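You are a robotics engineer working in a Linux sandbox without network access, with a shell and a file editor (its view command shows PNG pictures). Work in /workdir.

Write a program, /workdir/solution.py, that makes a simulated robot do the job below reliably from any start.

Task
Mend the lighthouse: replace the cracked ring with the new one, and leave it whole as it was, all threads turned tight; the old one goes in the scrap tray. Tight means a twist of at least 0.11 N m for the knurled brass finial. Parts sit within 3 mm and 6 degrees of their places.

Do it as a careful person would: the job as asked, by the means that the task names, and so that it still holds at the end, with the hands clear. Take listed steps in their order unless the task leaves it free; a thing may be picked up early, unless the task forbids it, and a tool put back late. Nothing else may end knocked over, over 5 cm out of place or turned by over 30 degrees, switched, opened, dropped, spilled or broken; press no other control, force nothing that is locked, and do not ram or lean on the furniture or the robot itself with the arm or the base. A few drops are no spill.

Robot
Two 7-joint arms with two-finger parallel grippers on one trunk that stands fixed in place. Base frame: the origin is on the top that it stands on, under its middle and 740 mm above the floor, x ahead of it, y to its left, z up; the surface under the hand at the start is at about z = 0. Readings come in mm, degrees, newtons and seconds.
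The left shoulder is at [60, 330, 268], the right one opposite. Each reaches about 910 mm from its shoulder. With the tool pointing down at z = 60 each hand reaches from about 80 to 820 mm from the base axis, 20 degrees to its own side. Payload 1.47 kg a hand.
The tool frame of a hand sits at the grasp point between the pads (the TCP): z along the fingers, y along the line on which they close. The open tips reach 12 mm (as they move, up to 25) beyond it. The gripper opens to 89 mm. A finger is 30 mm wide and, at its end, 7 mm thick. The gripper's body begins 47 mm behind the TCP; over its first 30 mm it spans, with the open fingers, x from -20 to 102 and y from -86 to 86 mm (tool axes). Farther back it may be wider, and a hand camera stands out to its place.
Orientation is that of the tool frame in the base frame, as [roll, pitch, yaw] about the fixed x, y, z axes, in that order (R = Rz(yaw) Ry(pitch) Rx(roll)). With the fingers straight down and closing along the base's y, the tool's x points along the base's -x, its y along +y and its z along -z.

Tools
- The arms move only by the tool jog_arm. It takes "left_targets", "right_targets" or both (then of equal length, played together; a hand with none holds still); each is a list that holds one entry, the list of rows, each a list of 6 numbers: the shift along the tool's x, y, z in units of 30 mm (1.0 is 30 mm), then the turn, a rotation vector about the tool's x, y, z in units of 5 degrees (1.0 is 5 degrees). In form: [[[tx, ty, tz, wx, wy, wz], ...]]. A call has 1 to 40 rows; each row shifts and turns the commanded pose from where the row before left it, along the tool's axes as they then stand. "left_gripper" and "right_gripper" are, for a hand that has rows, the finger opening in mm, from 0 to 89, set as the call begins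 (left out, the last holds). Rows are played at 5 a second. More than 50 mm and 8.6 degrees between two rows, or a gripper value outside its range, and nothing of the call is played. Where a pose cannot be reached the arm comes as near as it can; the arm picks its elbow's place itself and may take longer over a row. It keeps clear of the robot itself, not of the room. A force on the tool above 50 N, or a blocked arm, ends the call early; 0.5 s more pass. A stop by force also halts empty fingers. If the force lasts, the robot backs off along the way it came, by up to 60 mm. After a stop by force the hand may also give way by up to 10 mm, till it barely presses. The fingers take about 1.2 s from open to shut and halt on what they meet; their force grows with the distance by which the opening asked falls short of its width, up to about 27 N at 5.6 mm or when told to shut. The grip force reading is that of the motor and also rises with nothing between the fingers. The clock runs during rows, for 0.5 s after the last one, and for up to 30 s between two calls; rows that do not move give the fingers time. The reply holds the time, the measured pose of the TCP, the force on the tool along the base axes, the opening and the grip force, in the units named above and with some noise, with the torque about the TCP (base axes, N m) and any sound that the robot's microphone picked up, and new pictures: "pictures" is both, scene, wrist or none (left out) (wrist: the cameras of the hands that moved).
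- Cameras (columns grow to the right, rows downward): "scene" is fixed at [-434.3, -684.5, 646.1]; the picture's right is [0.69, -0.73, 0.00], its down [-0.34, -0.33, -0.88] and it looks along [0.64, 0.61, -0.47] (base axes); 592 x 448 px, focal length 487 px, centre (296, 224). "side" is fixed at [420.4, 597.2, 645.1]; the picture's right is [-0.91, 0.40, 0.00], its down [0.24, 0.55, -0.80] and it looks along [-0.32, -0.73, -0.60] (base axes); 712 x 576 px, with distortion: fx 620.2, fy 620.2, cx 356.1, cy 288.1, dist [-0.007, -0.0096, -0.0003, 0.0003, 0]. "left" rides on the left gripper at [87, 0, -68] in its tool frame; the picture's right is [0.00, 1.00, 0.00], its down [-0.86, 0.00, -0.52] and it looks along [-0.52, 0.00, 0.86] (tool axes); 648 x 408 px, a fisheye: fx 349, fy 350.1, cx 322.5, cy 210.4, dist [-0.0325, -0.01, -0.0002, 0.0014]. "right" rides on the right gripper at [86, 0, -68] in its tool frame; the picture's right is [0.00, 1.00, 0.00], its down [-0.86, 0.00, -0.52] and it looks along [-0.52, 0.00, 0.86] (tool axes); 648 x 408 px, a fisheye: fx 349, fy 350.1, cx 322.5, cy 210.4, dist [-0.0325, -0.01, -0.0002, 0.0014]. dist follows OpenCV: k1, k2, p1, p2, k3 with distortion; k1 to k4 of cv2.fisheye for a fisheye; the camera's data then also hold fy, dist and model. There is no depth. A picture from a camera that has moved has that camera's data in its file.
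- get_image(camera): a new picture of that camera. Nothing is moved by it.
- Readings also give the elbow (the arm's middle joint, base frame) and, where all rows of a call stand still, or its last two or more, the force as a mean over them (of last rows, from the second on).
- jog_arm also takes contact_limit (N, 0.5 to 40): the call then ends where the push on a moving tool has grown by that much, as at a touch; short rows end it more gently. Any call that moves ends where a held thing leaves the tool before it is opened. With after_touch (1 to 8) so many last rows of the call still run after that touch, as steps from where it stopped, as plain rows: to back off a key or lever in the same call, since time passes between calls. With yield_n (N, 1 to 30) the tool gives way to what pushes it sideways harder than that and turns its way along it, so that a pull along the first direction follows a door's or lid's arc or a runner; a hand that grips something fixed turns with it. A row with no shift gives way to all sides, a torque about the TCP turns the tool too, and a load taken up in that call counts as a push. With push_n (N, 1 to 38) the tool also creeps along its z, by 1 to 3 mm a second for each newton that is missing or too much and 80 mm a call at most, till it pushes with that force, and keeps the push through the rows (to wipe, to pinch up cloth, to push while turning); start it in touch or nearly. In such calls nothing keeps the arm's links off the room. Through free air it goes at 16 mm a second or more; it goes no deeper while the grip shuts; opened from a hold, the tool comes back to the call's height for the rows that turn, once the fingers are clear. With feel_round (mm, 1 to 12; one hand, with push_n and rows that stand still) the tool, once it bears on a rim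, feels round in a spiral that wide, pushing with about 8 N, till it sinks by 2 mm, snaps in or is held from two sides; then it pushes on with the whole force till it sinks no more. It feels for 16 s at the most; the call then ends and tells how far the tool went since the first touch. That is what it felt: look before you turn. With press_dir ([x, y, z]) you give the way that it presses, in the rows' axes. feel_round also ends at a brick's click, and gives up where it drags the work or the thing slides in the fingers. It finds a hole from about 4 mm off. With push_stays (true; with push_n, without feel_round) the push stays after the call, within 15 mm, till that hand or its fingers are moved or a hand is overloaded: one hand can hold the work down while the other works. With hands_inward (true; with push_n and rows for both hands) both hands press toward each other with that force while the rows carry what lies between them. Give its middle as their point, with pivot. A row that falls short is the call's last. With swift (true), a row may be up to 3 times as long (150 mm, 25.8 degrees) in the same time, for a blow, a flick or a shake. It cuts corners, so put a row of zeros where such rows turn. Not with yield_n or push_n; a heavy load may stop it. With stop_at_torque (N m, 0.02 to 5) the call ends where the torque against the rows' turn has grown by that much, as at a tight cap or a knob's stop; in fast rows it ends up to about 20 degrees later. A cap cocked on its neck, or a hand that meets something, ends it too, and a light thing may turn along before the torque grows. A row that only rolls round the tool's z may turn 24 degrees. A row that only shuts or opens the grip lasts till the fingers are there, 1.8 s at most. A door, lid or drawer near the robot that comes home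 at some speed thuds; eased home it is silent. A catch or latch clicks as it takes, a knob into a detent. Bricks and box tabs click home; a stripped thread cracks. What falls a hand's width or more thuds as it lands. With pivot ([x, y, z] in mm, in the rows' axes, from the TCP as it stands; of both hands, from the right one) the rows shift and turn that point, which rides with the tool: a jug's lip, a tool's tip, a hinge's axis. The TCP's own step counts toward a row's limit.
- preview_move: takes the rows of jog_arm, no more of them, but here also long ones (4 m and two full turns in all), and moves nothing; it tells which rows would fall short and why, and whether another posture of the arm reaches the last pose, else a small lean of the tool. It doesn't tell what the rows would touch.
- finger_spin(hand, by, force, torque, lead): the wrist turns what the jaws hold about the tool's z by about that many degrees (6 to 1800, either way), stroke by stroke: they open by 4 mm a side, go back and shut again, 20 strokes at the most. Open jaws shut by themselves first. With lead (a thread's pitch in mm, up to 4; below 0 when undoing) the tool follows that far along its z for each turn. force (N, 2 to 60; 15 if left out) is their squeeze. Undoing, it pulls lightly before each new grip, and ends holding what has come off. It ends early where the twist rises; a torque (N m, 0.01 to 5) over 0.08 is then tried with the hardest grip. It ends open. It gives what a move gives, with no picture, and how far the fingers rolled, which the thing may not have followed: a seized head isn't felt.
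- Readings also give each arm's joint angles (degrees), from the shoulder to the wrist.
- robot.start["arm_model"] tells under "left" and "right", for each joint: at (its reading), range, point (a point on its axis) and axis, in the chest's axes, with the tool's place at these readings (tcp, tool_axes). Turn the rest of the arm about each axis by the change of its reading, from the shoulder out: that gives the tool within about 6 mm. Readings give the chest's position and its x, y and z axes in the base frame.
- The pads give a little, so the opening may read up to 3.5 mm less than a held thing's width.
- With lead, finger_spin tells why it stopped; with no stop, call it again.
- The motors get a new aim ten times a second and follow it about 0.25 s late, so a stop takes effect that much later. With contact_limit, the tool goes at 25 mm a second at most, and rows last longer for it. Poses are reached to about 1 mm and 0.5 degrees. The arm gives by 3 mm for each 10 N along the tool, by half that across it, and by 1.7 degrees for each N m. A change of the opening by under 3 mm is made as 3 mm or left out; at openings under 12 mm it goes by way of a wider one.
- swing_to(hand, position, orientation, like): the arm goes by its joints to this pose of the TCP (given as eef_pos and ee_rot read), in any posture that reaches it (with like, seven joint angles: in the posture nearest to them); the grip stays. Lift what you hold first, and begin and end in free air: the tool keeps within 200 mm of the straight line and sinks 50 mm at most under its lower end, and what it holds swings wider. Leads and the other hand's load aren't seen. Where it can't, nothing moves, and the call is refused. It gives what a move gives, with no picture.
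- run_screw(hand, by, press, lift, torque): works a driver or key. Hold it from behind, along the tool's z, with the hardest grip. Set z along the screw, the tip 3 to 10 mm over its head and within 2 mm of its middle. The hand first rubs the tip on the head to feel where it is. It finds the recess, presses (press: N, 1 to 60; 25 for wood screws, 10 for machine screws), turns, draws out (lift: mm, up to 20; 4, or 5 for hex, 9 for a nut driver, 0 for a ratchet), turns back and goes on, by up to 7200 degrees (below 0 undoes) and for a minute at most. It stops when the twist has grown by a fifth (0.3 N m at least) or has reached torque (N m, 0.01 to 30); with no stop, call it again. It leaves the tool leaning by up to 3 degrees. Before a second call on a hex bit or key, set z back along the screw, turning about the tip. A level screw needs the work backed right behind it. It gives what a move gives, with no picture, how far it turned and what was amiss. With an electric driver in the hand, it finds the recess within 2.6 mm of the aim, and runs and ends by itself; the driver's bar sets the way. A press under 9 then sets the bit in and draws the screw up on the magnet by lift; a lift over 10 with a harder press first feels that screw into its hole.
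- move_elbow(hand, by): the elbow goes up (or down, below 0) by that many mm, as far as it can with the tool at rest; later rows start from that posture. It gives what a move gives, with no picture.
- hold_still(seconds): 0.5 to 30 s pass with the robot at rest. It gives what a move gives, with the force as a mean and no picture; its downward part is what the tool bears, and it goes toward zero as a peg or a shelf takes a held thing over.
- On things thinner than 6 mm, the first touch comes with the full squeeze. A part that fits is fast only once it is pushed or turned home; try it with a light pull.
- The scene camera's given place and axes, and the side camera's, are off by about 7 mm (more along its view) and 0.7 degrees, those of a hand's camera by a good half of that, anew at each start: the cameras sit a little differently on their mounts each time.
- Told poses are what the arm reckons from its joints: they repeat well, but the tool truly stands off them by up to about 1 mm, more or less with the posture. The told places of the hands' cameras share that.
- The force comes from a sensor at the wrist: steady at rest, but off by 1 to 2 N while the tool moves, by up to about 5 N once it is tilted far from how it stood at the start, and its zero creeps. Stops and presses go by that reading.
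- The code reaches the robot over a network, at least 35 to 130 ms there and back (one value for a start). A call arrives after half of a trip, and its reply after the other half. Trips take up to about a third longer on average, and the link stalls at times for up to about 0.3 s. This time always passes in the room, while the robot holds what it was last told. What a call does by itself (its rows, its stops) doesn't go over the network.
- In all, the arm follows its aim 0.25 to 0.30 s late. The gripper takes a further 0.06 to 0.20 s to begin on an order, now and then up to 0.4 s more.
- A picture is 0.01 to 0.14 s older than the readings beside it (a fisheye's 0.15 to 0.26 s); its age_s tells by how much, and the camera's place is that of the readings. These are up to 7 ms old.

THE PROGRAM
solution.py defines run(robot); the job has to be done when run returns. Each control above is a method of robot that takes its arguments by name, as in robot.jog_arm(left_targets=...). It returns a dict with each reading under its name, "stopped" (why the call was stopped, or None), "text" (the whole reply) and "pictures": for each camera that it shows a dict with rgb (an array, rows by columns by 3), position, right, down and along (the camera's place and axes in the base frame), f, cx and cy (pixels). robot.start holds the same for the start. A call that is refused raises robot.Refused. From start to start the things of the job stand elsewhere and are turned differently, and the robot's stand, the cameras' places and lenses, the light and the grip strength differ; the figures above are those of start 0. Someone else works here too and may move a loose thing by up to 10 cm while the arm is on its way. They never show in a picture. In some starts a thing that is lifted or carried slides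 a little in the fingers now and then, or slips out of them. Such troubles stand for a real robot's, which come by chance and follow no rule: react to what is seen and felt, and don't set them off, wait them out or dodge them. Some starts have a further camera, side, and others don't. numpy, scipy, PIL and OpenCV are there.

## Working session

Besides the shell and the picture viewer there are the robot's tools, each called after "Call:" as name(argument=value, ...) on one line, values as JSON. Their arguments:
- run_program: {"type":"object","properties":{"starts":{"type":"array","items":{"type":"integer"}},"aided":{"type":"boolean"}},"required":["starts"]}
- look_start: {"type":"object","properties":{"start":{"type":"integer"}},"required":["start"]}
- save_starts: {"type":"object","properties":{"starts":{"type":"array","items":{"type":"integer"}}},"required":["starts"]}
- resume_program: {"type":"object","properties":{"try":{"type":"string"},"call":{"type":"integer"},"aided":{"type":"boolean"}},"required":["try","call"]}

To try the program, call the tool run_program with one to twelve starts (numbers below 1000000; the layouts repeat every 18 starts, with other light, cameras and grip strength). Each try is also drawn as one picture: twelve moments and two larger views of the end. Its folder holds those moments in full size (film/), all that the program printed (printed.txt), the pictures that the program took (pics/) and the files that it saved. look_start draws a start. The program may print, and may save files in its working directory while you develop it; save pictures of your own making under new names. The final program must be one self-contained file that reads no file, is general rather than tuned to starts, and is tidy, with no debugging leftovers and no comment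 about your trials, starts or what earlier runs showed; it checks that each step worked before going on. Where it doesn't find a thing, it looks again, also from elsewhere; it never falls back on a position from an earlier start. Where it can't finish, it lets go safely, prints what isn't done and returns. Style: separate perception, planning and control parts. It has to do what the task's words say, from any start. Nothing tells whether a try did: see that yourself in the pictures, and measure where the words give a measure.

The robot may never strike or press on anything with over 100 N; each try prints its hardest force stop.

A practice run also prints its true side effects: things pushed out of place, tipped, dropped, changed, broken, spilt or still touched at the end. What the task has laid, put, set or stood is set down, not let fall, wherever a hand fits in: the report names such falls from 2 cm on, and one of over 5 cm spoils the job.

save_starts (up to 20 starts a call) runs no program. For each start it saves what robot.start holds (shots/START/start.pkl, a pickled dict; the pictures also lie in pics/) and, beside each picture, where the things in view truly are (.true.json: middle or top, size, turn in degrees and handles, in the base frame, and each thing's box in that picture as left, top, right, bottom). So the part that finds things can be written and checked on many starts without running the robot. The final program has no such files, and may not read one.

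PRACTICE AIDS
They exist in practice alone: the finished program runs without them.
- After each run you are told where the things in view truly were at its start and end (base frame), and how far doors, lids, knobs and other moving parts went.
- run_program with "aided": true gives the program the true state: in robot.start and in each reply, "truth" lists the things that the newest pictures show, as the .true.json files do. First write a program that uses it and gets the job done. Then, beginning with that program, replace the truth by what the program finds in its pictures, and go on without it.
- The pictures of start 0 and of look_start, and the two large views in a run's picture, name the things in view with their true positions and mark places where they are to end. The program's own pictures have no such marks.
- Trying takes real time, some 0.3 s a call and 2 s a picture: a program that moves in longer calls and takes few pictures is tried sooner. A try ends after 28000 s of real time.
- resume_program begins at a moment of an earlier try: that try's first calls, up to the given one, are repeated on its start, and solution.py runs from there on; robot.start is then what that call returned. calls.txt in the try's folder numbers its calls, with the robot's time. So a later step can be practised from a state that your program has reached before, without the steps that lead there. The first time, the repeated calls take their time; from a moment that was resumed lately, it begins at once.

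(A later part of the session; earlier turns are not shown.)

```bash
cd /workdir && cat src/c_see.py
```

```text
# ======================================================================================
# Perception
# ======================================================================================

class Camera:
    """A hand's camera: its lens, and its place on the tool as corrected by calibration."""

    def __init__(self, picture, origin, frame):
        self.focal = np.array([picture['f'], picture.get('fy', picture['f'])])
        self.centre = np.array([picture['cx'], picture['cy']])
        self.dist = np.array(picture.get('dist', np.zeros(4)))
        self.told_place = (np.array(picture['position']) - origin) @ frame
        self.told_axes = np.array([picture[k] for k in ('right', 'down', 'along')]) @ frame
        self.correct(np.zeros(8))
        self.calibrated = False
        self.tint = None      # of the table, in this camera's pictures

    def correct(self, error):
        """Shift along and turn about the camera's axes, then the whole tool's lean off its readings."""
        self.place = self.told_place + error[:3] @ self.told_axes
        self.axes = Rotation.from_rotvec(error[3:6], degrees=True).as_matrix() @ self.told_axes
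        self.lean = Rotation.from_rotvec([*error[6:8], 0], degrees=True).as_matrix()

    def project(self, points):
        """Pixels of points that are given in the tool frame."""
        q = (points - self.place) @ self.axes.T
        off = np.maximum(np.linalg.norm(q[..., :2], axis=-1, keepdims=True), 1e-9)
        angle = np.minimum(np.arctan2(off, q[..., 2:]), 1.45)
        bent = angle * np.polyval(np.r_[self.dist[3::-1], 1], angle ** 2)
        return self.centre + self.focal * q[..., :2] * bent / off


def ramp(x, low, high):
    return np.clip((x - low) / (high - low), 0, 1)


def sample(image, uv):
    """Values of an image at pixel places of any shape; zero outside it."""
    flat = np.nan_to_num(uv, nan=-9).astype(np.float32).reshape(-1, uv.shape[-2], 2)
    values = cv2.remap(image, flat, None, cv2.INTER_LINEAR)
    return values.reshape(uv.shape[:-1] + image.shape[2:])


class View:
    """A picture taken from a known pose of the tool. Colours are relative to the table's."""

    def __init__(self, rgb, camera, origin, frame, opening):
        self.rgb, self.camera, self.origin, self.told_frame = rgb, camera, origin, frame
        self.clear = self._past_fingers(opening)
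        self.white = self._table_colour()
        self._masks = {}

    @property
    def frame(self):
        return self.camera.lean @ self.told_frame

    @property
    def position(self):
        return self.origin + self.frame @ self.camera.place

    def project(self, points):
        return self.camera.project((points - self.origin) @ self.frame)

    def hide(self, shape, origin, frame):
        """Leave out the part of the picture that this thing covers."""
        hull = cv2.convexHull(np.int32(self.project(origin + shape.body() @ frame.T)))
        cv2.fillConvexPoly(self.clear, hull, 0)
        cv2.polylines(self.clear, [hull], True, 0, 7)

    def _past_fingers(self, opening):
        """One where the picture shows the room, zero on the fingers and the lens's rim."""
        rows, columns = np.indices(self.rgb.shape[:2])
        cx, cy = self.camera.centre
        clear = np.float32(np.hypot(columns - cx, rows - cy) < 0.98 * self.camera.focal[0])
        for piece in finger_pieces(opening):
            cv2.fillConvexPoly(clear, cv2.convexHull(np.int32(self.camera.project(piece))), 0)
        return clear

    def _table_colour(self):
        """The commonest colour in the table's plane, in front of the robot and under a hand at work."""
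        x, y = np.meshgrid(np.arange(-40, 620, 8.0), np.arange(-620, 620, 8.0))
        points = np.stack([x, y, 0 * x], -1)
        likely = np.exp(-((x - 210) / 170) ** 2 - (y / 260) ** 2) \
            + ramp(self.origin[2], 260, 200) * np.exp(-((x - self.origin[0]) ** 2 + (y - self.origin[1]) ** 2) / 120 ** 2)
        uv = self.project(points)
        seen = sample(self.clear, uv) > 0.99
        if seen.sum() < 50:
            return np.float32(np.median(self.rgb.reshape(-1, 3), 0))
        colours = np.log(np.maximum(sample(self.rgb, uv)[seen], 1.0))
        level = colours.mean(1)
        tint = colours - level[:, None]
        weight = (likely * unit(self.position - points)[..., 2] ** 2)[seen] * (level > np.log(80))
        if self.camera.tint is not None:
            weight *= np.exp(-((tint - self.camera.tint) ** 2).sum(1) / 0.05 ** 2)
        traits = np.column_stack([level / 0.15, tint / 0.025])
        seeds = traits[np.argsort(-weight)[:len(traits) // 2][::max(1, len(traits) // 60)]]
        for _ in range(3):
            votes = weight * np.exp(-0.5 * ((seeds[:, None] - traits) ** 2).sum(-1)) + 1e-30
            seeds = votes @ traits / votes.sum(1, keepdims=True)
        best = votes[np.argmax(votes.sum(1))]
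        if self.camera.tint is None:
            self.camera.tint = best @ tint / best.sum()
        return np.float32(np.exp(best @ colours / best.sum()))

    def colours(self, blur=0.6):
        return cv2.GaussianBlur(self.rgb / self.white, (0, 0), blur)

    def edges_of(self, shape):
        """The image in which this shape's edges are sharpest."""
        colours = self.colours()
        return colours - colours.mean(2, keepdims=True) if shape.framed else colours

    def mask(self, colour):
        """How much each pixel looks like this colour, from 0 to 1."""
        if colour not in self._masks:
            r, g, b = cv2.split(np.log(self.colours(0.8) + 0.04))
            warm, cool, level = r - g, b - g, (r + g + b) / 3
            rule = {
                'red': lambda: ramp(warm, 0.17, 0.37) * ramp(cool / np.maximum(warm, 0.1), -0.9, -0.5),
                'yellow': lambda: ramp(-cool, 0.17, 0.37) * ramp(warm + cool, 0.15, -0.05)
                * ramp(warm, -0.2, -0.1),
                'green': lambda: ramp(-warm, 0.12, 0.26) * ramp(cool, 0.22, 0.1),
                'blue': lambda: ramp(cool - warm, 0.28, 0.5) * ramp(cool, 0.08, 0.18),
                'dark': lambda: ramp(level, -0.5, -0.9) * ramp(np.hypot(warm, cool - 0.1), 0.36, 0.26),
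                'grey': lambda: ramp(level, 0.0, -0.18) * ramp(cool - warm, 0.08, 0.18)
                * ramp(cool - warm, 0.6, 0.45) * ramp(cool, 0.02, 0.07),
            }[colour]
            self._masks[colour] = (rule() * self.clear).astype(np.float32)
        return self._masks[colour]

    def table(self):
        """One on the bare table: smooth patches that have its colour."""
        if 'table' not in self._masks:
            log = np.log(self.colours(1.5) + 0.04)
            level = log.mean(2)
            tint = np.linalg.norm(log - level[..., None], axis=2)
            steep = np.hypot(cv2.Sobel(log, -1, 1, 0), cv2.Sobel(log, -1, 0, 1)).max(2) / 8
            plain = (steep < 0.014) & (tint < 0.08) & (abs(level) < 0.45) & (self.clear > 0)
            plain = cv2.morphologyEx(np.uint8(plain), cv2.MORPH_OPEN, np.ones((5, 5), np.uint8))
            count, patch = cv2.connectedComponents(plain, connectivity=4)
            size = np.bincount(patch.ravel(), minlength=count)
            typical = np.bincount(patch.ravel(), ((tint < 0.03) & (abs(level) < 0.2)).ravel(), count)
            good = (size > 2500) & (typical > 0.3 * size)
            good[0] = False
            self._masks['table'] = cv2.dilate(np.float32(good[patch]), np.ones((3, 3), np.uint8))
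        return self._masks['table']


@dataclass
class Trace:
    """Points of a thing's outline in its own frame, and where a picture shows them."""
    view: View
    points: np.ndarray
    normals: np.ndarray       # outward, in the picture
    found: np.ndarray = None

    def offsets(self, origin, frame):
        uv = self.view.project(origin + self.points @ frame.T)
        return np.sum((uv - self.found) * self.normals, 1)


def closed_curve(view, points, origin, frame):
    uv = view.project(origin + points @ frame.T)
    normals = unit(np.roll(uv, -1, 0) - np.roll(uv, 1, 0))[:, ::-1] * [1, -1]
    return points, normals * np.sign(np.sum((uv - uv.mean(0)) * normals))


def silhouette(view, body, origin, frame, count=72):
    """Evenly spaced points on the silhouette of a convex body, given by its corner points."""
    rays = origin + body @ frame.T - view.position
    rays = rays @ frame_along(unit(rays.mean(0)))
    flat = rays[:, :2] / rays[:, 2:]
    hull = cv2.convexHull(np.float32(flat * 1000), returnPoints=False).ravel()
    hull = np.r_[hull, hull[0]]
    along = np.r_[0, np.cumsum(np.linalg.norm(np.diff(flat[hull], axis=0), axis=1))]
    steps = np.linspace(0, along[-1], count, endpoint=False)
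    points = np.column_stack([np.interp(steps, along, body[hull, k]) for k in range(3)])
    return closed_curve(view, points, origin, frame)


def outline(view, shape, origin, frame, marks=False):
    """The silhouette of a round thing, and with marks the circles on its top, where in view."""
    curves = [silhouette(view, shape.body(), origin, frame)]
    if marks and unit(view.position - origin - shape.height * frame[:, 2]) @ frame[:, 2] > 0.5:
        curves += [closed_curve(view, circle(r, z, 24 if r < 5 else 36), origin, frame)
                   for r, z in shape.marks]
    points, normals = (np.vstack(part) for part in zip(*curves))
    uv = view.project(origin + points @ frame.T)
    seen = sample(view.clear, uv[:, None] + normals[:, None] * [[-3], [3]]).min(1) > 0.99
    return Trace(view, points[seen], normals[seen])


def snap(trace, image, origin, frame, reach):
    """Find the strongest edge across each point: a fall in a mask, any step in colours."""
    if not len(trace.points):
        return replace(trace, found=np.zeros((0, 2)))
    uv = trace.view.project(origin + trace.points @ frame.T)
    steps = np.arange(-reach - 1.25, reach + 1.26, 0.25)
    line = sample(image, uv[:, None] + trace.normals[:, None] * steps[:, None])
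    fall = line[:, :-8] - line[:, 8:]
    fall, least = (fall, 0.15) if image.ndim == 2 else (np.linalg.norm(fall, axis=2), 0.04)
    peak, rows = np.argmax(fall, 1), np.arange(len(uv))
    good = (peak > 0) & (peak < fall.shape[1] - 1) & (fall[rows, peak] > least)
    near = np.clip(fall - 0.8 * fall[rows, peak][:, None], 0, None) * (
        abs(np.arange(fall.shape[1]) - peak[:, None]) <= 5) + 1e-9
    shift = near @ steps[4:-4] / near.sum(1)
    return Trace(trace.view, trace.points[good], trace.normals[good],
                 (uv + trace.normals * shift[:, None])[good])


def contrast(trace, colour, origins, frame, depth):
    """For each origin: how well the colour lies inside the outline and not outside it."""
    if len(trace.points) < 12:
        return np.zeros(len(origins))
    mask = cv2.GaussianBlur(trace.view.mask(colour), (0, 0), depth / 2.5)
    uv = trace.view.project(origins[:, None] + trace.points @ frame.T)
    step = sample(mask, uv - depth * trace.normals) - sample(mask, uv + depth * trace.normals)
    return np.clip(step, -0.2, 1).sum(1) / max(len(trace.points), 40)


def refine(views, shape, pose_of, guess, slack, marks=True):
    """Fit the numbers from which pose_of makes (origin, frame) to the outline in the views.

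    slack tells how far each number may well lie from the guess.
    """
    x = np.array(guess, float)
    for reach, fine in ((5, False), (2.5, True), (1.5, True)):
        pose = pose_of(x)
        traces = [snap(outline(v, shape, *pose, marks=fine and marks),
                       v.edges_of(shape) if fine else v.mask(shape.colour), *pose, reach) for v in views]

        def misfit(y):
            pose = pose_of(y)
            return np.concatenate([t.offsets(*pose) for t in traces] + [(y - guess) / slack])

        x = least_squares(misfit, x, loss='cauchy', f_scale=0.7 if fine else 1.5, max_nfev=25).x
    return x


def agreement(view, shape, origin, frame):
    """How well a thing at this pose explains the picture, from 0 to 1."""
    trace = outline(view, shape, origin, frame)
    return float(contrast(trace, shape.colour, origin[None], frame, 3.0)[0])


def cover(view, shape, place):
    """The share of an upright thing's picture that has its colour."""
    inside = np.zeros(view.clear.shape, np.float32)
    cv2.fillConvexPoly(inside, cv2.convexHull(np.int32(view.project(place + shape.body()))), 1)
    return float(np.sum(inside * view.mask(shape.colour)) / max(np.sum(inside * view.clear), 200))


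def square(reach, step):
    line = np.arange(-reach, reach + step / 2, step)
    x, y = np.meshgrid(line, line)
    return np.column_stack([x.ravel(), y.ravel(), 0 * x.ravel()])


@dataclass(frozen=True)
class Sighting:
    place: np.ndarray         # middle of the underside
    yaw: float                # of an oblong thing
    score: float


def fit_upright(view, shape, near, reach=16.0):
    """Find an upright thing that stands at a known height, within reach of where it is expected."""
    oblong = any(shape.flats)
    origins = near + square(reach, max(2.0, reach / 12))
    coarse = []
    for yaw in range(0, 180, 8) if oblong else [0]:
        score = contrast(outline(view, shape, near, turned(yaw)), shape.colour, origins, turned(yaw), 4.0)
        coarse.append((score.max(), *origins[np.argmax(score), :2], yaw))
    x = refine([view], shape, lambda x: (at(x, near[2]), turned(x[2])), max(coarse)[1:],
               np.array([10, 10, 10 if oblong else 0.01]))
    place = at(x, near[2])
    return Sighting(place, x[2], agreement(view, shape, place, turned(x[2])))


def fit_on_rod(view, shape, foot, lowest):
    """Find how high a part sits on the rod."""
    level = np.eye(3)
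    origins = np.array([at(foot, z) for z in np.arange(lowest - 4, ROD_TOP + 2, 1.0)])
    score = [contrast(outline(view, shape, origin, level), shape.colour, origin[None], level, 3.0)[0]
             for origin in origins]
    place = refine([view], shape, lambda x: (x, level), origins[np.argmax(score)], np.array([0.1, 0.1, 5]))
    return Sighting(place, 0.0, agreement(view, shape, place, level))


PLAN_STEP = 4.0
PLAN = np.stack(np.meshgrid(np.arange(-100, 760, PLAN_STEP), np.arange(-800, 800, PLAN_STEP), 0.0,
                            indexing='ij'), -1)[:, :, 0]


def from_above(view, image, z=0.0):
    """An image of this view, laid out as a plan of the level z."""
    return sample(image, view.project(PLAN + z * UP))


def band_mean(plan, inner, outer):
    """Mean of a plan between two radii round each of its points."""
    n = int(outer / PLAN_STEP)
    radius = PLAN_STEP * np.hypot(*np.mgrid[-n:n + 1, -n:n + 1])
    band = np.float32((radius >= inner) & (radius <= outer))
    return cv2.filter2D(plan, -1, band / band.sum(), borderType=cv2.BORDER_CONSTANT)


def search(view, shape, count=3):
    """Likely places of a thing on the table: its colour and outline, with bare table round it."""
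    r = shape.radius
    colour = from_above(view, view.mask(shape.colour), shape.height / 2)
    inside = band_mean(colour, shape.bare, max(0.7 * r, 1.2 * shape.bare))
    alone = 1 - band_mean(colour, r + 22, r + 40)
    on_table = ramp(band_mean(from_above(view, view.table()), r + 15, r + 70), 0.1, 0.4)
    promise = inside * alone * on_table
    sightings = []
    while len(sightings) < count and promise.max() > 0.15:
        cell = np.unravel_index(np.argmax(promise), promise.shape)
        seen = fit_upright(view, shape, PLAN[cell], reach=max(12, r / 2))
        sightings.append(replace(seen, score=seen.score * on_table[cell]))
        promise[np.linalg.norm(PLAN - PLAN[cell], axis=2) < r + 20] = 0
    return sightings


def window_votes(view, place):
    """For each whole degree of a quarter turn: how well a ring's windows fit there."""
    angle, z = np.meshgrid(np.arange(360.0), WINDOW_HEIGHTS)
    radius = np.interp(z, *np.transpose(RING.shape.profile)[::-1]) + 0.7
    points = place + heading(angle) * radius[..., None] + z[..., None] * UP
    uv = view.project(points)
    facing = np.sum(unit(heading(angle) + 0.13 * UP) * unit(view.position - points), -1)
    weight = (ramp(facing, 0.25, 0.5) * (sample(view.clear, uv) > 0.99)).mean(0)
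    colours = np.log(sample(view.colours(), uv) + 0.04)
    red, level = (colours[..., 0] - colours[..., 1]).mean(0), colours.mean(2).min(0)

    def mean(values, first, last):
        return np.mean([np.roll(values, -k) for k in range(first, last + 1)], 0)

    inside = mean(red, -9, 9)
    gain = np.minimum(mean(red, -17, -11), mean(red, 11, 17)) - inside
    glazed = 0.25 + 0.75 * ramp(mean(level, -4, 4), -0.5, -1.1)
    return (np.clip(gain, 0, None) * glazed * mean(weight, -12, 12)).reshape(4, 90).sum(0)


def window_yaw(votes):
    """The yaw that the votes favour, or None where they are too weak."""
    peak = int(np.argmax(votes))
    if votes[peak] < 0.04:
        return None
    off = wrap(np.arange(90) - peak, 90)
    weight = np.clip(votes - 0.5 * votes[peak], 0, None) * (abs(off) < 12)
    return float(peak + weight @ off / weight.sum())


class TableMap:
    """Where bare table has been seen."""

    def __init__(self):
        self.bare = np.zeros(PLAN.shape[:2], np.float32)

    def add(self, view):
        steep = unit(view.position - PLAN)[..., 2] > 0.6
        self.bare = np.maximum(self.bare, from_above(view, view.table()) * steep)

    def room(self, known):
        """A plan of the distance to the nearest large unknown area; known lists (place, radius)."""
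        unknown = self.bare < 0.5
        for place, radius in known:
            unknown &= np.linalg.norm(PLAN[..., :2] - place[:2], axis=2) > radius
        unknown = cv2.morphologyEx(np.uint8(unknown), cv2.MORPH_OPEN, np.ones((7, 7), np.uint8))
        return cv2.distanceTransform(1 - unknown, cv2.DIST_L2, 3) * PLAN_STEP


def read_plan(plan, points):
    cells = np.int32(np.round((points[..., :2] - PLAN[0, 0, :2]) / PLAN_STEP))
    cells = np.clip(cells, 0, np.array(plan.shape) - 1)
    return plan[cells[..., 0], cells[..., 1]]


def calibrate(views, near, stack):
    """Correct a camera's mount from its views of the lighthouse; returns the rod's foot.

    stack lists the parts on the rod that help, being nearer to the camera than the rock.
    """
    camera, level = views[0].camera, np.eye(3)
    traces = []
    for view in views:
        start = fit_upright(view, SEA, near, reach=30).place
        place = refine([view], SEA, lambda x: (x, level), start, np.array([10, 10, 20.0]))
        if agreement(view, SEA, place, level) > 0.3:
            traces.append((snap(outline(view, SEA, place, level), view.colours(), place, level, 1.5), 0))
    if len(traces) < 3:
        raise Trouble('the rock shows in too few pictures to calibrate the camera')
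    expected = np.r_[np.zeros(8), near[:2]]
    slack = np.array([8, 8, 20, 0.8, 0.8, 0.8, 0.3, 0.3, 50, 50])
    x = expected
    for _ in range(3):
        def misfit(y):
            camera.correct(y[:8])
            return np.concatenate([t.offsets(at(y[8:], z), level) for t, z in traces] + [(y - expected) / slack])

        x = least_squares(misfit, x, loss='soft_l1', f_scale=0.3).x
        scatter = np.median(abs(misfit(x)))
        traces = [(snap(outline(view, shape, at(x[8:], z), level), view.edges_of(shape), at(x[8:], z), level, 2), z)
                  for view in views for shape, z in [(SEA, 0)] + [(k.shape, k.seat) for k in stack]]
    if scatter > 0.6:
        camera.correct(np.zeros(8))
        raise Trouble('the pictures of the rock disagree')
    camera.calibrated = True
    return at(x[8:], 0)


def fit_held(view, shape, last):
    """The hold that a picture of the held part shows, and the agreement there."""
    sight = unit((last.offset - shape.height / 2 * UP - view.camera.place) * [1, 0, 1])
    ways = np.array([np.cross([0, 1, 0], sight), [0, 1, 0], sight])

    def hold_of(x):
        return Hold(last.offset + x[:3] @ ways, last.tilt + x[3])

    def pose_of(x):
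        return hold_of(x).pose(view.origin, view.frame)

    shifts = square(12, 1.0)[:, [0, 2, 1]]
    coarse = []
    for lean in (0, -8, 8, -16, 16):
        origin, frame = pose_of(np.array([0, 0, 0, lean]))
        score = contrast(outline(view, shape, origin, frame), shape.colour,
                         origin + shifts @ ways @ view.frame.T, frame, 4.0)
        score -= 0.004 * (abs(shifts[:, 0]) + abs(lean)) + 10 / shape.radius ** 2 * abs(shifts[:, 2])
        coarse.append((score.max(), *shifts[np.argmax(score)], lean))
    x = refine([view], shape, pose_of, max(coarse)[1:], np.array([3, 1, (shape.radius / 22) ** 3, 3]))
    return hold_of(x), agreement(view, shape, *pose_of(x))


def shows_something(view, place, radius):
    """Whether any of the job's things shows on the table round this place."""
    points = np.stack([place + circle(r, 8) for r in np.arange(5, radius, 5)])
    uv = view.project(points)
    coloured = sum(view.mask(colour) for colour in ('red', 'yellow', 'green', 'blue', 'grey', 'dark'))
    return np.mean(sample(coloured * view.clear, uv) > 0.7) > 0.03
```

```bash
cd /workdir && cat src/d_plan.py
```

```text
# ======================================================================================
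# Planning
# ======================================================================================

LOW_WAY, HIGH_WAY, REST_HEIGHT = 225.0, 345.0, 400.0    # heights of the TCP on its way
MOST_ROLL = 145.0                                       # of the wrist, either way
MOST_REACH = 775.0                                      # from the shoulder to the wrist


@dataclass(eq=False)
class Thing:
    """What is known of a thing: where is 'rod', 'table', 'tray', 'hand' or 'lost'."""
    name: str
    shape: Shape
    where: str = 'lost'
    place: np.ndarray = None  # middle of its underside, as last known
    yaw: float = 0.0          # of a part: how far it is turned from the way it belongs
    kind: Kind = None
    relays: int = 0           # how often it has been set down only to be taken anew


def new_part(name, kind, where):
    return Thing(name, kind.shape, where, kind=kind)


class Scene:
    """The things of the job and the table round them."""

    def __init__(self):
        self.rock, self.tray = Thing('lighthouse', SEA), Thing('scrap tray', TRAY)
        self.old, self.new = new_part('cracked ring', RING, 'rod'), new_part('new ring', RING, 'lost')
        self.upper = [new_part(name, kind, 'rod') for name, kind in
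                      (('gallery', GALLERY), ('lantern', LANTERN), ('roof', ROOF), ('finial', FINIAL))]
        self.finial = self.upper[-1]
        self.parts = [self.old, self.new] + self.upper
        self.table = TableMap()
        self.shunned = []     # spots that turned out to be taken

    def seat(self, part):
        return at(self.rock.place, part.kind.seat)

    def place_of(self, part):
        return self.seat(part) if part.where == 'rod' else part.place

    def stack(self):
        return [part for part in self.parts if part.where == 'rod']

    def blocks(self, without=()):
        blocks = ROBOT_BLOCKS + self.shunned
        if self.rock.place is not None and self.rock not in without:
            top = max([RING.seat] + [p.kind.seat + p.shape.height for p in self.stack()])
            blocks = blocks + [Block(self.rock.place, radius, height)
                               for radius, height in (*ROCK_STEPS, (33, top), (10, ROD_TOP))]
        if self.tray.where == 'table' and self.tray not in without:
            blocks = blocks + [Block(self.tray.place, 8, TRAY.height, TRAY.flats, self.tray.yaw)]
        return blocks + [Block(p.place, p.shape.radius, p.shape.height) for p in self.parts
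                         if p.where in ('table', 'tray') and p not in without]

    def room(self):
        """A plan of the distance to what has not been seen as table or as a known thing."""
        return self.table.room([(b.place, b.radius + np.hypot(*b.flats) + 35) for b in self.blocks()])


def hidden(eye, place):
    """Whether the robot's own trunk stands between a camera and a place."""
    line = np.linspace(eye, place + 15 * UP, 24)
    return min(block.distance(line).min() for block in ROBOT_BLOCKS) < 8


def way(shoulder, stances, step, turn):
    """Stances at short intervals along a way through these, swinging round the shoulder."""
    ends = np.array([[azimuth(s.point - shoulder), gap(s.point, shoulder), s.point[2], s.az, s.tilt]
                     for s in stances])
    steps = []
    for first, last in zip(ends, ends[1:]):
        change = last - first
        length = np.linalg.norm([np.radians(change[0]) * max(first[1], last[1]), *change[1:3]])
        count = int(np.ceil(max(length / step, np.hypot(*change[3:]) / turn)))
        steps += [Stance(shoulder + radius * heading(bearing) + z * UP, az, tilt)
                  for bearing, radius, z, az, tilt in np.linspace(first, last, count + 1)[1:]]
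    return steps or list(stances[-1:])


class Chain:
    """The links of an arm. It follows its tool by the least motion of the joints, so its elbow can be foreseen."""

    def __init__(self, model, chest):
        self.zero, self.limits = np.array(model['at']), np.transpose(model['range'])
        self.points, self.axes = chest + model['point'], unit(np.array(model['axis']))
        self.tcp, self.tool = chest + model['tcp'], np.transpose(model['tool_axes'])

    def pose(self, joints):
        """A point on each joint's axis, those axes, and the origin and axes of the tool."""
        own_turns = Rotation.from_rotvec(self.axes * (joints - self.zero)[:, None], degrees=True).as_matrix()
        turn, shift, points, axes = np.eye(3), np.zeros(3), [], []
        for own, point, axis in zip(own_turns, self.points, self.axes):
            points.append(turn @ point + shift)
            axes.append(turn @ axis)
            turn = turn @ own
            shift = points[-1] - turn @ point
        return np.array(points), np.array(axes), turn @ self.tcp + shift, turn @ self.tool

    def follow(self, joints, stances):
        """For each stance in turn: the joints, the elbow and how far the tool stays off."""
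        track = []
        points, axes, origin, frame = self.pose(joints)
        for stance in stances:
            for _ in range(2):
                rates = np.vstack([np.cross(axes, origin - points).T / 1000, axes.T])
                due = np.r_[(stance.point - origin) / 1000, Rotation.from_matrix(stance.frame @ frame.T).as_rotvec()]
                step = rates.T @ np.linalg.solve(rates @ rates.T + 1e-5 * np.eye(6), due)
                joints = np.clip(joints + np.degrees(step), *self.limits)
                points, axes, origin, frame = self.pose(joints)
            track.append((joints, points[3], np.linalg.norm(stance.point - origin)))
        return [np.array(column) for column in zip(*track)]


@dataclass(frozen=True, eq=False)
class Visit:
    """How a hand goes in to a place: from ready, in free air, to goal, where it may roll by sweep."""
    arm: object
    place: np.ndarray
    ready: Stance
    goal: Stance
    hold: Hold = None
    sweep: float = 0.0
    cost: float = 0.0

    def stances(self):
        rolled = [replace(self.goal, az=self.goal.az + self.sweep * share) for share in (0.5, 1)]
        return [self.ready, self.goal] + (rolled if self.sweep else [])


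def make_visit(arm, place, where, hold, az, sweep=0.0):
    """Onto the rod the hand goes straight down, onto the table along its fingers."""
    goal = hold.stance(place, az)
    back = (ROD_TOP + 24 - place[2]) * UP if where == 'rod' else -105 * goal.frame[:, 2]
    return Visit(arm, place, goal.shifted(back), goal, hold, sweep)


class Planner:
    """Chooses the arm, the way round of its hand and the spots where parts are parked."""

    def __init__(self, scene, arms, can_do):
        """can_do tells whether an arm reaches all through a visit."""
        self.scene, self.arms, self.can_do = scene, arms, can_do
        self.failed = []      # visits that went wrong, to be done in another way if there is one

    # ---- costs

    @staticmethod
    def strain(arm, stance):
        """How awkward a stance is for the arm."""
        roll = abs(stance.az - arm.bearing(stance.point))
        wrist = stance.point - 200 * stance.frame[:, 2]
        reach, across = gap(wrist, arm.shoulder), gap(wrist, arm.shoulder * [1, -1, 1])
        if roll > MOST_ROLL or np.hypot(reach, wrist[2] - 170) > MOST_REACH:
            return np.inf
        return 0.6 * (roll / 90) ** 2 + ((reach - 400) / 250) ** 2 + 2 * ramp(reach, 260, 160) \
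            + 1.5 * ramp(across, 300, 235) + 18 * ramp(across, 235, 195)

    @staticmethod
    def crowding(stance, cloud, blocks, room):
        """How near the hand comes to known things, and how much of it hangs low over unknown ones."""
        points = stance.point + cloud @ stance.frame.T
        clearance = min(block.distance(points).min() for block in blocks)
        unknown = ramp(read_plan(room, points), 40, 0) * (points[:, 2] < HIGH_WAY - 55)
        return np.inf if clearance < 0 else 5 * ramp(clearance, 35, 0) ** 2 + 12 * unknown.mean()

    def posture_cost(self, visit):
        """How near the joints come to their ends, and how far the elbow strays behind or beside the robot.

        No camera watches the room there, and a wall may be close.
        """
        arm = visit.arm
        route = self.route(arm, visit.ready)
        coming = way(arm.shoulder, [arm.stance] + route, 50, 12)
        joints, elbows, misses = arm.chain.follow(arm.joints, coming + way(arm.shoulder, visit.stances(), 50, 12))
        outside = np.maximum((np.vstack([arm.elbow, elbows]) - arm.shoulder) * [-1, np.sign(arm.shoulder[1]), 0], 0)
        stray = np.interp(np.linalg.norm(outside, axis=1), (130, 200, 300), (0, 5, 6.5))
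        to_go = np.minimum(joints - arm.chain.limits[0], arm.chain.limits[1] - joints)[len(coming) // 2:].min()
        jerk = abs(np.diff(joints, axis=0)).max()
        return stray[len(coming):].max() + stray.max() - stray[0] \
            + 4 * ramp(to_go, 10, 0) + 2 * ramp(jerk, 25, 60) + 8 * ramp(misses.max(), 3, 12)

    def failures(self, visit):
        return sum(f.arm is visit.arm and gap(f.place, visit.place) < 25 and abs(f.goal.az - visit.goal.az) < 25
                   for f in self.failed)

    def priced(self, visits, opening, without, extra=lambda visit: 0.0):
        """The visits that seem possible, cheapest first."""
        cloud, blocks, room = hand_points(opening), self.scene.blocks(without), self.scene.room()
        priced = []
        for visit in visits:
            arm, ready = visit.arm, visit.ready
            cost = max(self.strain(arm, s) for s in visit.stances()) + 5 * self.failures(visit) ** 2 + extra(visit)
            if cost < np.inf:
                cost += max(self.crowding(s, cloud, blocks, room) for s in visit.stances()) \
                    + 8 * hidden(ready.point + ready.frame @ arm.camera.place, visit.place)
            if cost < np.inf:
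                priced.append(replace(visit, cost=cost))
        return sorted(priced, key=lambda visit: visit.cost)

    @staticmethod
    def azimuths(arm, place, step=10):
        return arm.bearing(place) + np.arange(-140, 141, step)

    @staticmethod
    def changing_to(arm):
        return (0 if arm.camera.calibrated else 1.5) + (0.5 if arm.origin[2] > REST_HEIGHT - 20 else 0)

    def choose(self, options):
        """The cheapest option that can be done, or None; an option is a list of visits and an extra cost."""
        postures, verdicts = {}, {}
        queue = sorted((extra + sum(v.cost for v in visits), k, False) for k, (visits, extra) in enumerate(options))
        while queue and len(verdicts) < 150:
            cost, k, appraised = heapq.heappop(queue)
            visits = options[k][0]
            if not all(verdicts.get(visit, True) for visit in visits):
                continue
            if not appraised:
                postures.update({visit: self.posture_cost(visit) for visit in visits if visit not in postures})
                heapq.heappush(queue, (cost + sum(postures[visit] for visit in visits), k, True))
            elif all(verdicts.get(visit) or verdicts.setdefault(visit, self.can_do(visit)) for visit in visits):
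                return options[k]
        return None

    def best(self, visits):
        option = self.choose([([visit], self.changing_to(visit.arm)) for visit in visits])
        return option and option[0][0]

    # ---- visits to choose from

    def sweeps(self, arm, place, hold, sense):
        """Visits to the top of the rod in which the hand rolls as far as it may."""
        visits = [make_visit(arm, place, 'rod', hold, az, sense * sweep)
                  for sweep in (180, 130, 80) for az in self.azimuths(arm, place, 20) + sense * 10]
        return self.priced(visits, 40, [self.scene.rock], lambda visit: (180 - abs(visit.sweep)) / 30)

    def picks(self, arm, part, hold):
        place = self.scene.place_of(part)
        if part is self.scene.finial and part.where == 'rod':
            return self.sweeps(arm, place, hold, +1)
        visits = [make_visit(arm, place, part.where, hold, az) for az in self.azimuths(arm, place)]
        below = {'rod': self.scene.rock, 'tray': self.scene.tray}.get(part.where)
        return self.priced(visits, part.kind.width + part.kind.spare, [part, below])

    def puts(self, arm, part, where, hold):
        """Visits that put a part on the rod or in the tray, whichever way round it comes to lie."""
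        scene = self.scene
        if where == 'rod' and not hold.clears_rod(part.kind):
            return []
        if part is scene.finial:
            return self.sweeps(arm, scene.seat(part), hold, -1)
        place = scene.seat(part) if where == 'rod' else at(scene.tray.place, TRAY_FLOOR)
        visits = [make_visit(arm, place, where, hold, az) for az in self.azimuths(arm, place)]
        return self.priced(visits, part.kind.width + 12, [part, scene.rock if where == 'rod' else scene.tray])

    def fitting(self, puts, part, where, twist):
        """Those of the puts that leave the part the right way round; twist is its yaw less the hand's."""
        if where != 'rod' or part is self.scene.finial:
            return puts
        return [put for put in puts if abs(wrap(put.goal.az + twist, part.kind.period)) <= 5]

    def parking_spots(self, part, users):
        """Spots of bare table near the lighthouse that suit these arms, with their costs."""
        scene = self.scene
        spots = np.round(scene.rock.place) + square(400, 20.0)
        room = read_plan(scene.room(), spots)
        apart = np.min([block.level_distance(spots) for block in scene.blocks([part])], 0)
        cost = np.linalg.norm(spots - scene.rock.place, axis=1) / 90 + 3 * ramp(apart, 115, 55) \
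            + 3 * ramp(room, 150, 60) + 3 * ramp(spots[:, 0], 190, 90)
        for user in users:
            reach = np.linalg.norm(spots - user.shoulder, axis=1)
            cost += ((reach - 400) / 200) ** 2 + 4 * ramp(reach, 320, 240)
        cost[(room < 55) | (apart < 55) | (read_plan(band_mean(scene.table.bare, 0, 45), spots) < 0.97)] = np.inf
        chosen = []
        while len(chosen) < 10 and cost.min() < np.inf:
            spot = spots[np.argmin(cost)]
            chosen.append((spot, cost.min()))
            cost[np.linalg.norm(spots - spot, axis=1) < 35] = np.inf
        return chosen

    # ---- choices

    def pick(self, part, where):
        """How to take a part that is to go there, and whether it has to be set down and taken anew first."""
        usual = Hold.usual(part.kind)
        picks = {arm: self.picks(arm, part, usual) for arm in self.arms}
        any_picks = sum(picks.values(), [])
        if part.where != 'rod':
            any_picks += [pick for arm in self.arms for lean in part.kind.leans
                          for pick in self.picks(arm, part, Hold.shallow(part.kind, lean))]
        options = [([pick], self.changing_to(pick.arm) + 60) for pick in any_picks]
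        direct = []
        for arm in self.arms if where != 'table' else ():
            puts = self.puts(arm, part, where, usual)
            direct += [([pick, put], self.changing_to(arm)) for pick in picks[arm]
                       for put in self.fitting(puts, part, where, part.yaw - pick.goal.az)]
            options += [([pick, put], self.changing_to(pick.arm) + 4 + 12 * part.relays)
                        for pick in any_picks for put in puts[:4]]
        option = self.choose(direct + options)
        if option is None:
            raise Trouble(f'no hand can get at the {part.name}')
        return option[0][0], where != 'table' and not any(option is other for other in direct)

    def put(self, arm, part, where):
        """How to put the held part on the rod or in the tray, or None."""
        twist = part.yaw - arm.taken_at
        puts = self.fitting(self.puts(arm, part, where, arm.hold), part, where, twist)
        if where == 'rod' and part is not self.scene.finial:
            puts = [replace(make_visit(arm, put.place, where, arm.hold,
                                       put.goal.az - wrap(put.goal.az + twist, part.kind.period)), cost=put.cost)
                    for put in puts]
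        return self.best([put for put in puts if self.failures(put) < 2])

    def park(self, arm, part, for_both=False):
        """How to stand the held part on the table, where this arm or both can take it again."""
        visits = [replace(make_visit(arm, spot, 'table', arm.hold, az), cost=cost)
                  for spot, cost in self.parking_spots(part, self.arms if for_both else [arm])
                  for az in self.azimuths(arm, spot, 20)]
        visit = self.best(self.priced(visits, part.kind.width + 16, [part], lambda visit: visit.cost))
        if visit is None:
            raise Trouble(f'there is no spot to set the {part.name} down')
        return visit

    def sweep(self, arms, sense):
        """How one of these arms rolls its hand round the finial's place."""
        place, hold = self.scene.seat(self.scene.finial), Hold.usual(FINIAL)
        visit = self.best([visit for arm in arms for visit in self.sweeps(arm, place, hold, sense)])
        if visit is None:
            raise Trouble('no hand can turn above the lighthouse')
        return visit

    def lookout(self, arms, place, z, asides=(0, 60, 120), unlike=()):
        """A stance from which the camera looks down at a place, from another side than those listed."""
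        stances = [(arm, Stance(at(place, z) + aside * heading(az), az))
                   for arm in arms for az in self.azimuths(arm, place, 20) for aside in asides
                   if all(abs(wrap(az - other)) > 35 for other in unlike)]
        return self.best(self.priced([Visit(arm, place, stance, stance) for arm, stance in stances], 89, (),
                                     lambda visit: gap(visit.goal.point, place) / 80))

    def resting(self, arm):
        """High up, ahead of the shoulder or as far outward as leaves room round the lighthouse."""
        for bearing in np.sign(arm.shoulder[1]) * np.array([5.0, 20.0, 35.0]):
            point = arm.shoulder + 340 * heading(bearing) + REST_HEIGHT * UP
            if self.scene.rock.place is None or gap(point, self.scene.rock.place) > 245:
                break
        return Stance(point, bearing)

    # ---- routes

    def routes(self, arm, goal):
        """Ways to the goal that keep clear of everything, the lowest first; the last leads over all."""
        start = arm.stance
        cloud = hand_points(arm.opening)
        if arm.part:
            origin, frame = arm.hold.pose(np.zeros(3), np.eye(3))
            cloud = np.vstack([cloud, origin + arm.part.shape.body()[::6] @ frame.T])
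        blocks, room = self.scene.blocks(), self.scene.room()
        for level in (min(start.point[2], goal.point[2], LOW_WAY), 200, LOW_WAY, HIGH_WAY):
            stances = [end.at_height(max(level, end.point[2])) for end in (start, goal)]
            points = np.vstack([s.point + cloud @ s.frame.T for s in way(arm.shoulder, stances, 25, 15)])
            low = points[points[:, 2] < min(level + 20, HIGH_WAY - 55)]
            if level == HIGH_WAY or (min(block.distance(points).min() for block in blocks) > 15
                                     and read_plan(room, low).min(initial=99) > 25):
                yield stances + [goal]

    def route(self, arm, goal):
        return next(self.routes(arm, goal))
```

```bash
cd /workdir && cat src/e_arm.py; cat dev/log.py; cat lg.sh build.sh
```

```text
# ======================================================================================
# Control: one arm
# ======================================================================================

STILL = [0.0] * 6
SIDE_STIFFNESS, PUSH_STIFFNESS = 6.7, 3.4     # of the arm, N per mm


class Arm:
    """Moves one arm, and keeps its readings and what it holds."""

    def __init__(self, robot, side):
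        self.robot, self.side, self.shoulder = robot, side, SHOULDERS[side]
        self.reply = robot.start
        self.camera = Camera(robot.start['pictures'][side], self.origin, self.frame)
        self.chain = Chain(robot.start['arm_model'][side], np.array(robot.start['chest position']))
        self.part = self.hold = None
        self.relaying = False  # the part is to be set down and taken anew
        self.taken_at = 0.0   # the hand's azimuth when it took the part
        self.way_out = None   # the stance to back off to, while the hand is in among things
        self.free_force = self._read('contact_force')

    # ---- readings

    def _read(self, name):
        return np.array(self.reply[f'{self.side}_{name}'], float)

    @property
    def origin(self):
        return self._read('eef_pos')

    @property
    def frame(self):
        return Rotation.from_euler('xyz', self._read('ee_rot'), degrees=True).as_matrix()

    @property
    def opening(self):
        return float(self._read('opening'))

    @property
    def joints(self):
        return self._read('joint angles')

    @property
    def elbow(self):
        return self._read('elbow')

    @property
    def push(self):
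        """The force on the tool, less what it read in free air."""
        return self._read('contact_force') - self.free_force

    def bearing(self, point):
        return float(azimuth(point - self.shoulder))

    @property
    def stance(self):
        frame = self.frame
        az = azimuth(np.cross(UP, frame[:, 1]))
        about = self.bearing(self.origin) + self.joints[6] * np.sign(self.shoulder[1])
        tilt = np.degrees(np.arctan2(-frame[:, 2] @ heading(az), -frame[2, 2]))
        return Stance(self.origin, about + wrap(az - about), tilt)

    def grips(self, kind):
        return abs(self.opening - kind.width) < 4.5 and self._read('finger_force') > 8

    def part_with(self, where):
        """Note where and which way round the held part leaves the hand; returns it."""
        part, self.part = self.part, None
        part.where, part.yaw = where, part.yaw + self.stance.az - self.taken_at
        part.place = at(self.hold.pose(self.origin, self.frame)[0], TRAY_FLOOR if where == 'tray' else 0)
        return part

    # ---- moves

    def _rows(self, stances):
        rows, origin, frame = [], self.origin, self.frame
        for stance in stances:
            turn = Rotation.from_matrix(frame.T @ stance.frame).as_rotvec(degrees=True)
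            rows.append(np.r_[(stance.point - origin) @ frame / 30, turn / 5].tolist())
            origin, frame = stance.point, stance.frame
        return rows

    def _play(self, rows, opening=None, **stops):
        """Play rows; tells whether they were stopped."""
        if opening is not None:
            stops[f'{self.side}_gripper'] = float(np.clip(opening, 0, 89))
        self.reply = self.robot.jog_arm(**{f'{self.side}_targets': [rows]}, **stops)
        if self.part and not self.grips(self.part.kind):
            raise Trouble(f'the {self.part_with("lost").name} has left the fingers')
        return bool(self.reply['stopped'])

    def reaches(self, stances):
        rows = self._rows(way(self.shoulder, [self.stance] + stances, 70, 20))
        reply = self.robot.preview_move(**{f'{self.side}_targets': [rows[:40]]})
        return 'fall short' not in reply['text']

    def _follow(self, stances, step, opening=None, **stops):
        """Move through stances; tells whether a stop ended the move."""
        steps = way(self.shoulder, [self.stance] + stances, step, 7.5)
        for k in range(0, len(steps), 38):
            if self._play(self._rows(steps[k:k + 38]) + [STILL] * 2 * (k + 38 >= len(steps)), opening, **stops):
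                return True
        miss = Rotation.from_matrix(self.frame.T @ stances[-1].frame).magnitude()
        if np.linalg.norm(self.origin - stances[-1].point) > 6 or np.degrees(miss) > 4:
            raise Trouble(f'the {self.side} arm fell short')
        return False

    def go(self, stances, opening=None):
        """Move through free air."""
        if self._follow(stances, 30 if self.part else 40, opening):
            raise Trouble(f'the {self.side} arm was stopped on its way')

    def feel(self, goal, step=5.0, limit=5.0):
        """Move slowly toward a stance; tells whether the tool touched something."""
        return self._follow([goal], step, contact_limit=limit)

    def trim(self, goal, within=0.7):
        """Make up for the small error with which the arm lands."""
        for _ in range(2):
            if np.linalg.norm(self.origin - goal.point) > within:
                self.go([goal])

    def relieve(self, keep=0.5):
        """Give way to the push on the tool, but for a light press downward."""
        self.wait()
        for _ in range(2):
            push = self.push
            shift = at(push / SIDE_STIFFNESS, max(push[2] - keep, 0) / PUSH_STIFFNESS)
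            if np.linalg.norm(shift) < 0.25:
                break
            self._play([np.r_[np.clip(shift, -4, 4) @ self.frame / 30, 0, 0, 0].tolist()] + [STILL] * 2)

    def slide(self, z, step, most=8.0):
        """Move straight up or down along the rod, giving way where it rubs; tells whether z was reached.

        Where the hand gets no further it tries again with more force, up to most.
        """
        limit = 3.5
        for _ in range(12):
            last = self.origin[2]
            if not self.feel(self.stance.at_height(z), step, limit):
                return True
            stuck = abs(self.origin[2] - last) < 1.0
            self.relieve()
            limit, step = limit + 2 * stuck, min(step, 2.5)
            if limit > most:
                break
        return False

    def lift_elbow(self):
        """The elbow drifts sideways as the hand moves about; this brings it back over the arm."""
        stance, bearing = self.stance, self.bearing(self.origin)
        aside = (self.elbow - self.shoulder) @ heading(bearing + 90)
        if abs(aside) > 35 and abs(stance.tilt) < 5 and abs(stance.az - bearing) < 45:
            self.reply = self.robot.move_elbow(hand=self.side, by=300)

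    def roll(self, angle, rise=0.0, opening=None, step=20.5, **stops):
        """Set the fingers, then turn the hand about its own axis by this much azimuth while it rises."""
        count = max(1, int(np.ceil(abs(angle) / step)))
        row = [0, 0, -rise / count / 30, 0, 0, -angle / count / 5]
        return self._play([STILL] * 2 * (opening is not None) + [row] * count + [STILL] * 2, opening, **stops)

    def set_fingers(self, opening):
        self._play([STILL] * 2, opening)

    def wait(self, seconds=0.5):
        self.reply = self.robot.hold_still(seconds=seconds)

    def look(self):
        """A picture with the arm at rest in free air."""
        self.wait()
        self.free_force = self._read('contact_force')
        rgb = self.robot.get_image(camera=self.side)['pictures'][self.side]['rgb']
        return View(np.asarray(rgb), self.camera, self.origin, self.frame, self.opening)


# ---------------- dev logging ----------------
import pickle, sys, time, traceback
_L = open('log.txt', 'w', buffering=1); _S = {'n': 0, 'truth': {}, 'job': None}
np.set_printoptions(suppress=True, precision=1, linewidth=200)
_TN = {'red': ('new ring', 'cracked ring'), 'dark': ('railed gallery',), 'green': ('lighthouse roof',), 'blue': ('lighthouse rock',), 'grey': ('mayak scrap',)}
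def _log(*a): print(*a, file=_L)
def _who(k=2): return '<'.join(f.name for f in traceback.extract_stack()[::-1][k:k + 4] if not f.name.startswith('_') and f.name not in ('attempt', 'do', 'run'))
def _true(shape, near):
    names = _TN.get(shape.colour) or (('lighthouse lantern',) if shape.framed else ('knurled brass finial',))
    out = []
    for n in names:
        t = _S['truth'].get(n)
        if t:
            p = np.array(t.get('centre', t.get('top')), float)
            p[2] = 0 if shape.colour in ('blue', 'grey') else p[2] - shape.height / 2
            out.append((np.linalg.norm(p - near), p, t))
    return min(out, key=lambda o: o[0])[1:] if out else (None, None)
class _Robot:
    def __init__(s, r): s._r = r; s.start = r.start; s.Refused = r.Refused; s.n = 0
    def __getattr__(s, name):
        f = getattr(s._r, name)
        def call(**k):
            r = f(**k); s.n += 1
            if name == 'get_image':
                _S['truth'] = {t['name']: t for t in r.get('truth') or []}; _S['pic'] = r['pictures'][k['camera']]
            elif name == 'preview_move':
                if 'fall short' in r['text']: _log(s.n, '  preview no:', r['text'].replace('\n', ' ')[:150])
            elif name != 'hold_still' or 'look' not in _who():
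                h = 'left' if 'left_targets' in k else 'right' if 'right_targets' in k else k.get('hand', _S.get('h')); _S['h'] = h
                extra = [l for l in r['text'].split('\n') if not l.startswith(('left', 'right', 'chest', 't:', 'truth'))]
                _log(s.n, r['t'], h[0], _who(), r[h + '_eef_pos'], r[h + '_ee_rot'], 'F', r[h + '_contact_force'], 'T', r[h + '_ft_torque'][2], 'op', r[h + '_opening'], r[h + '_finger_force'], 'J', np.int32(r[h + '_joint angles']).tolist(), 'E', np.int32(np.array(r[h + '_elbow'])[:2] - SHOULDERS[h][:2]).tolist(), (r['stopped'] or '')[:70], *[e[:110] for e in extra if 'sound' in e or 'thud' in e or 'hear' in e or 'micro' in e])
            return r
        return call
_look0 = Arm.look
def _look(self):
    v = _look0(self); c = self.camera
    pic = dict(_S['pic']); pic['rgb'] = cv2.imencode('.png', v.rgb)[1]
    pickle.dump(dict(pic=pic, pose=(v.origin, v.told_frame), opening=self.opening, truth=list(_S['truth'].values()), tag=_who(), side=self.side, cam=(c.place, c.axes, c.lean, c.tint), part=self.part and self.part.name, hold=self.part and (self.hold.offset, self.hold.tilt)), open(f"shot_{_S['n']:03d}.pkl", 'wb'))
    _log('PIC', _S['n'], _who()); _S['n'] += 1
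    return v
Arm.look = _look
_fu0, _fh0, _wy0 = fit_upright, fit_held, window_yaw
def fit_upright(view, shape, near, *a, **k):
    s = _fu0(view, shape, near, *a, **k)
    if sys._getframe(1).f_code.co_name != 'search' or s.score > 0.5:
        p, t = _true(shape, s.place)
        _log('   fit', shape.colour, s.place, f'{s.score:.2f} moved {gap(s.place, near):.1f}', '' if p is None else f"err {s.place - p} tilt {t.get('tilt')} yaw {t.get('yaw')}")
    return s
def fit_held(view, shape, last):
    h, s = _fh0(view, shape, last)
    o = h.pose(view.origin, view.frame)[0]; p, t = _true(shape, o)
    _log('   held', shape.colour, h.offset, f'{h.tilt:.1f} score {s:.2f} change', h.offset - last.offset, '' if p is None else f"err {(o - p) @ view.frame} tilt {t.get('tilt')} yaw {t.get('yaw')}")
    return h, s
def window_yaw(votes):
    y = _wy0(votes); _log('   windows', y, votes.max().round(3), votes[abs(wrap(np.arange(90) - np.argmax(votes), 90)) > 15].max().round(3)); return y
_fr0 = fit_on_rod
def fit_on_rod(view, shape, foot, lowest):
    s = _fr0(view, shape, foot, lowest); p, t = _true(shape, s.place)
    _log('   onrod', shape.colour, s.place, f'{s.score:.2f}', '' if p is None else f"err {s.place - p} tilt {t.get('tilt')} yaw {t.get('yaw')}")
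    return s
_ch0 = Planner.choose
def _choose(self, options):
    t = time.process_time(); o = _ch0(self, options)
    _log('   plan', _who(), len(options), f'{time.process_time() - t:.1f}s', o and [f'{v.arm.side[0]} {v.place[:2].round()} roll {v.goal.az - v.arm.bearing(v.place):.0f} tilt {v.goal.tilt:.0f} sw {v.sweep} c {v.cost:.1f}+{self.posture_cost(v):.1f}' for v in o[0]], o and o[1])
    return o
Planner.choose = _choose
RESUME = None
_steps0 = Job.steps
class _P(pickle.Pickler):
    def persistent_id(s, o):
        if isinstance(o, _Robot): return 'robot'
        if isinstance(o, type) and globals().get(o.__name__) is o: return o.__name__
        if isinstance(o, (Kind, Shape)): return next((n for n in ('RING', 'GALLERY', 'LANTERN', 'ROOF', 'FINIAL', 'SEA', 'TRAY') if globals()[n] is o), None) or next(n + '.shape' for n in ('RING', 'GALLERY', 'LANTERN', 'ROOF', 'FINIAL') if globals()[n].shape is o)
        if isinstance(o, dict) and 'text' in o: return 'reply'
def _steps(self):
    first = 0
    if RESUME:
        u = pickle.Unpickler(open(f'/workdir/runs/{RESUME[0]}/state_{RESUME[1]:02d}.pkl', 'rb'))
        u.persistent_load = lambda k: self.robot if k == 'robot' else self.robot.start if k == 'reply' else eval(k)
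        self.__dict__.update(u.load()); self.planner = Planner(self.scene, self.arms, self.can_do); first = RESUME[1]
    for k, step in list(enumerate(_steps0(self)))[first:]:
        _log('STEP', k, step[0].__name__, *[getattr(a, 'name', a) for a in step[1:]], 'after call', self.robot.n)
        _P(open(f'state_{k:02d}.pkl', 'wb')).dump({a: b for a, b in self.__dict__.items() if a not in ('planner', 'robot')})
        yield step
Job.steps = _steps
_run0, _print0 = run, print
def print(*a, **k):
    _print0(*a, **k)
    if 'file' not in k: _print0('PRINT', *a, file=_L)
def run(robot):
    t = time.time(); r = _Robot(robot)
    if RESUME: r.start = dict(robot.hold_still(seconds=0.5), pictures={h: robot.get_image(camera=h)['pictures'][h] for h in SHOULDERS})
    try: _run0(r)
    finally: print('calls', r.n, 'pics', _S['n'], 'real', round(time.time() - t))
#!/bin/bash
# compact log: lg.sh RUN [from] [to]
awk -v a=${2:-0} -v b=${3:-99999} '$1 ~ /^[0-9]+$/ {n=$1} n>=a && n<=b' /workdir/runs/$1/log.txt | sed -e 's/stopped in row \([0-9]*\) ([a-z ]*): the force on the tool changed.*/STOP\1/' -e 's/stopped in row \([0-9]*\) ([a-z ]*): /STOP\1 /' -e 's/ J \[[^]]*\]//' -e 's/\[-\?1[78][0-9.]*, \([-0-9.]*, [-0-9.]*\)\] F/[\1] F/' -e 's/, /,/g' -e 's/<\(fetch\|bring\)//g' | cut -c1-${W:-175}
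#!/bin/bash
cd /workdir
python3 - "$@" <<'P'
import glob,sys
s='\n\n\n'.join(open(f).read().strip('\n') for f in sorted(glob.glob('src/[a-z]_*.py')))+'\n'
for extra in sys.argv[1:]: s+=open(f'dev/{extra}.py').read()
open('solution.py','w').write(s)
compile(s,'solution.py','exec')
print(len(s.split('\n')),'lines')
P
```

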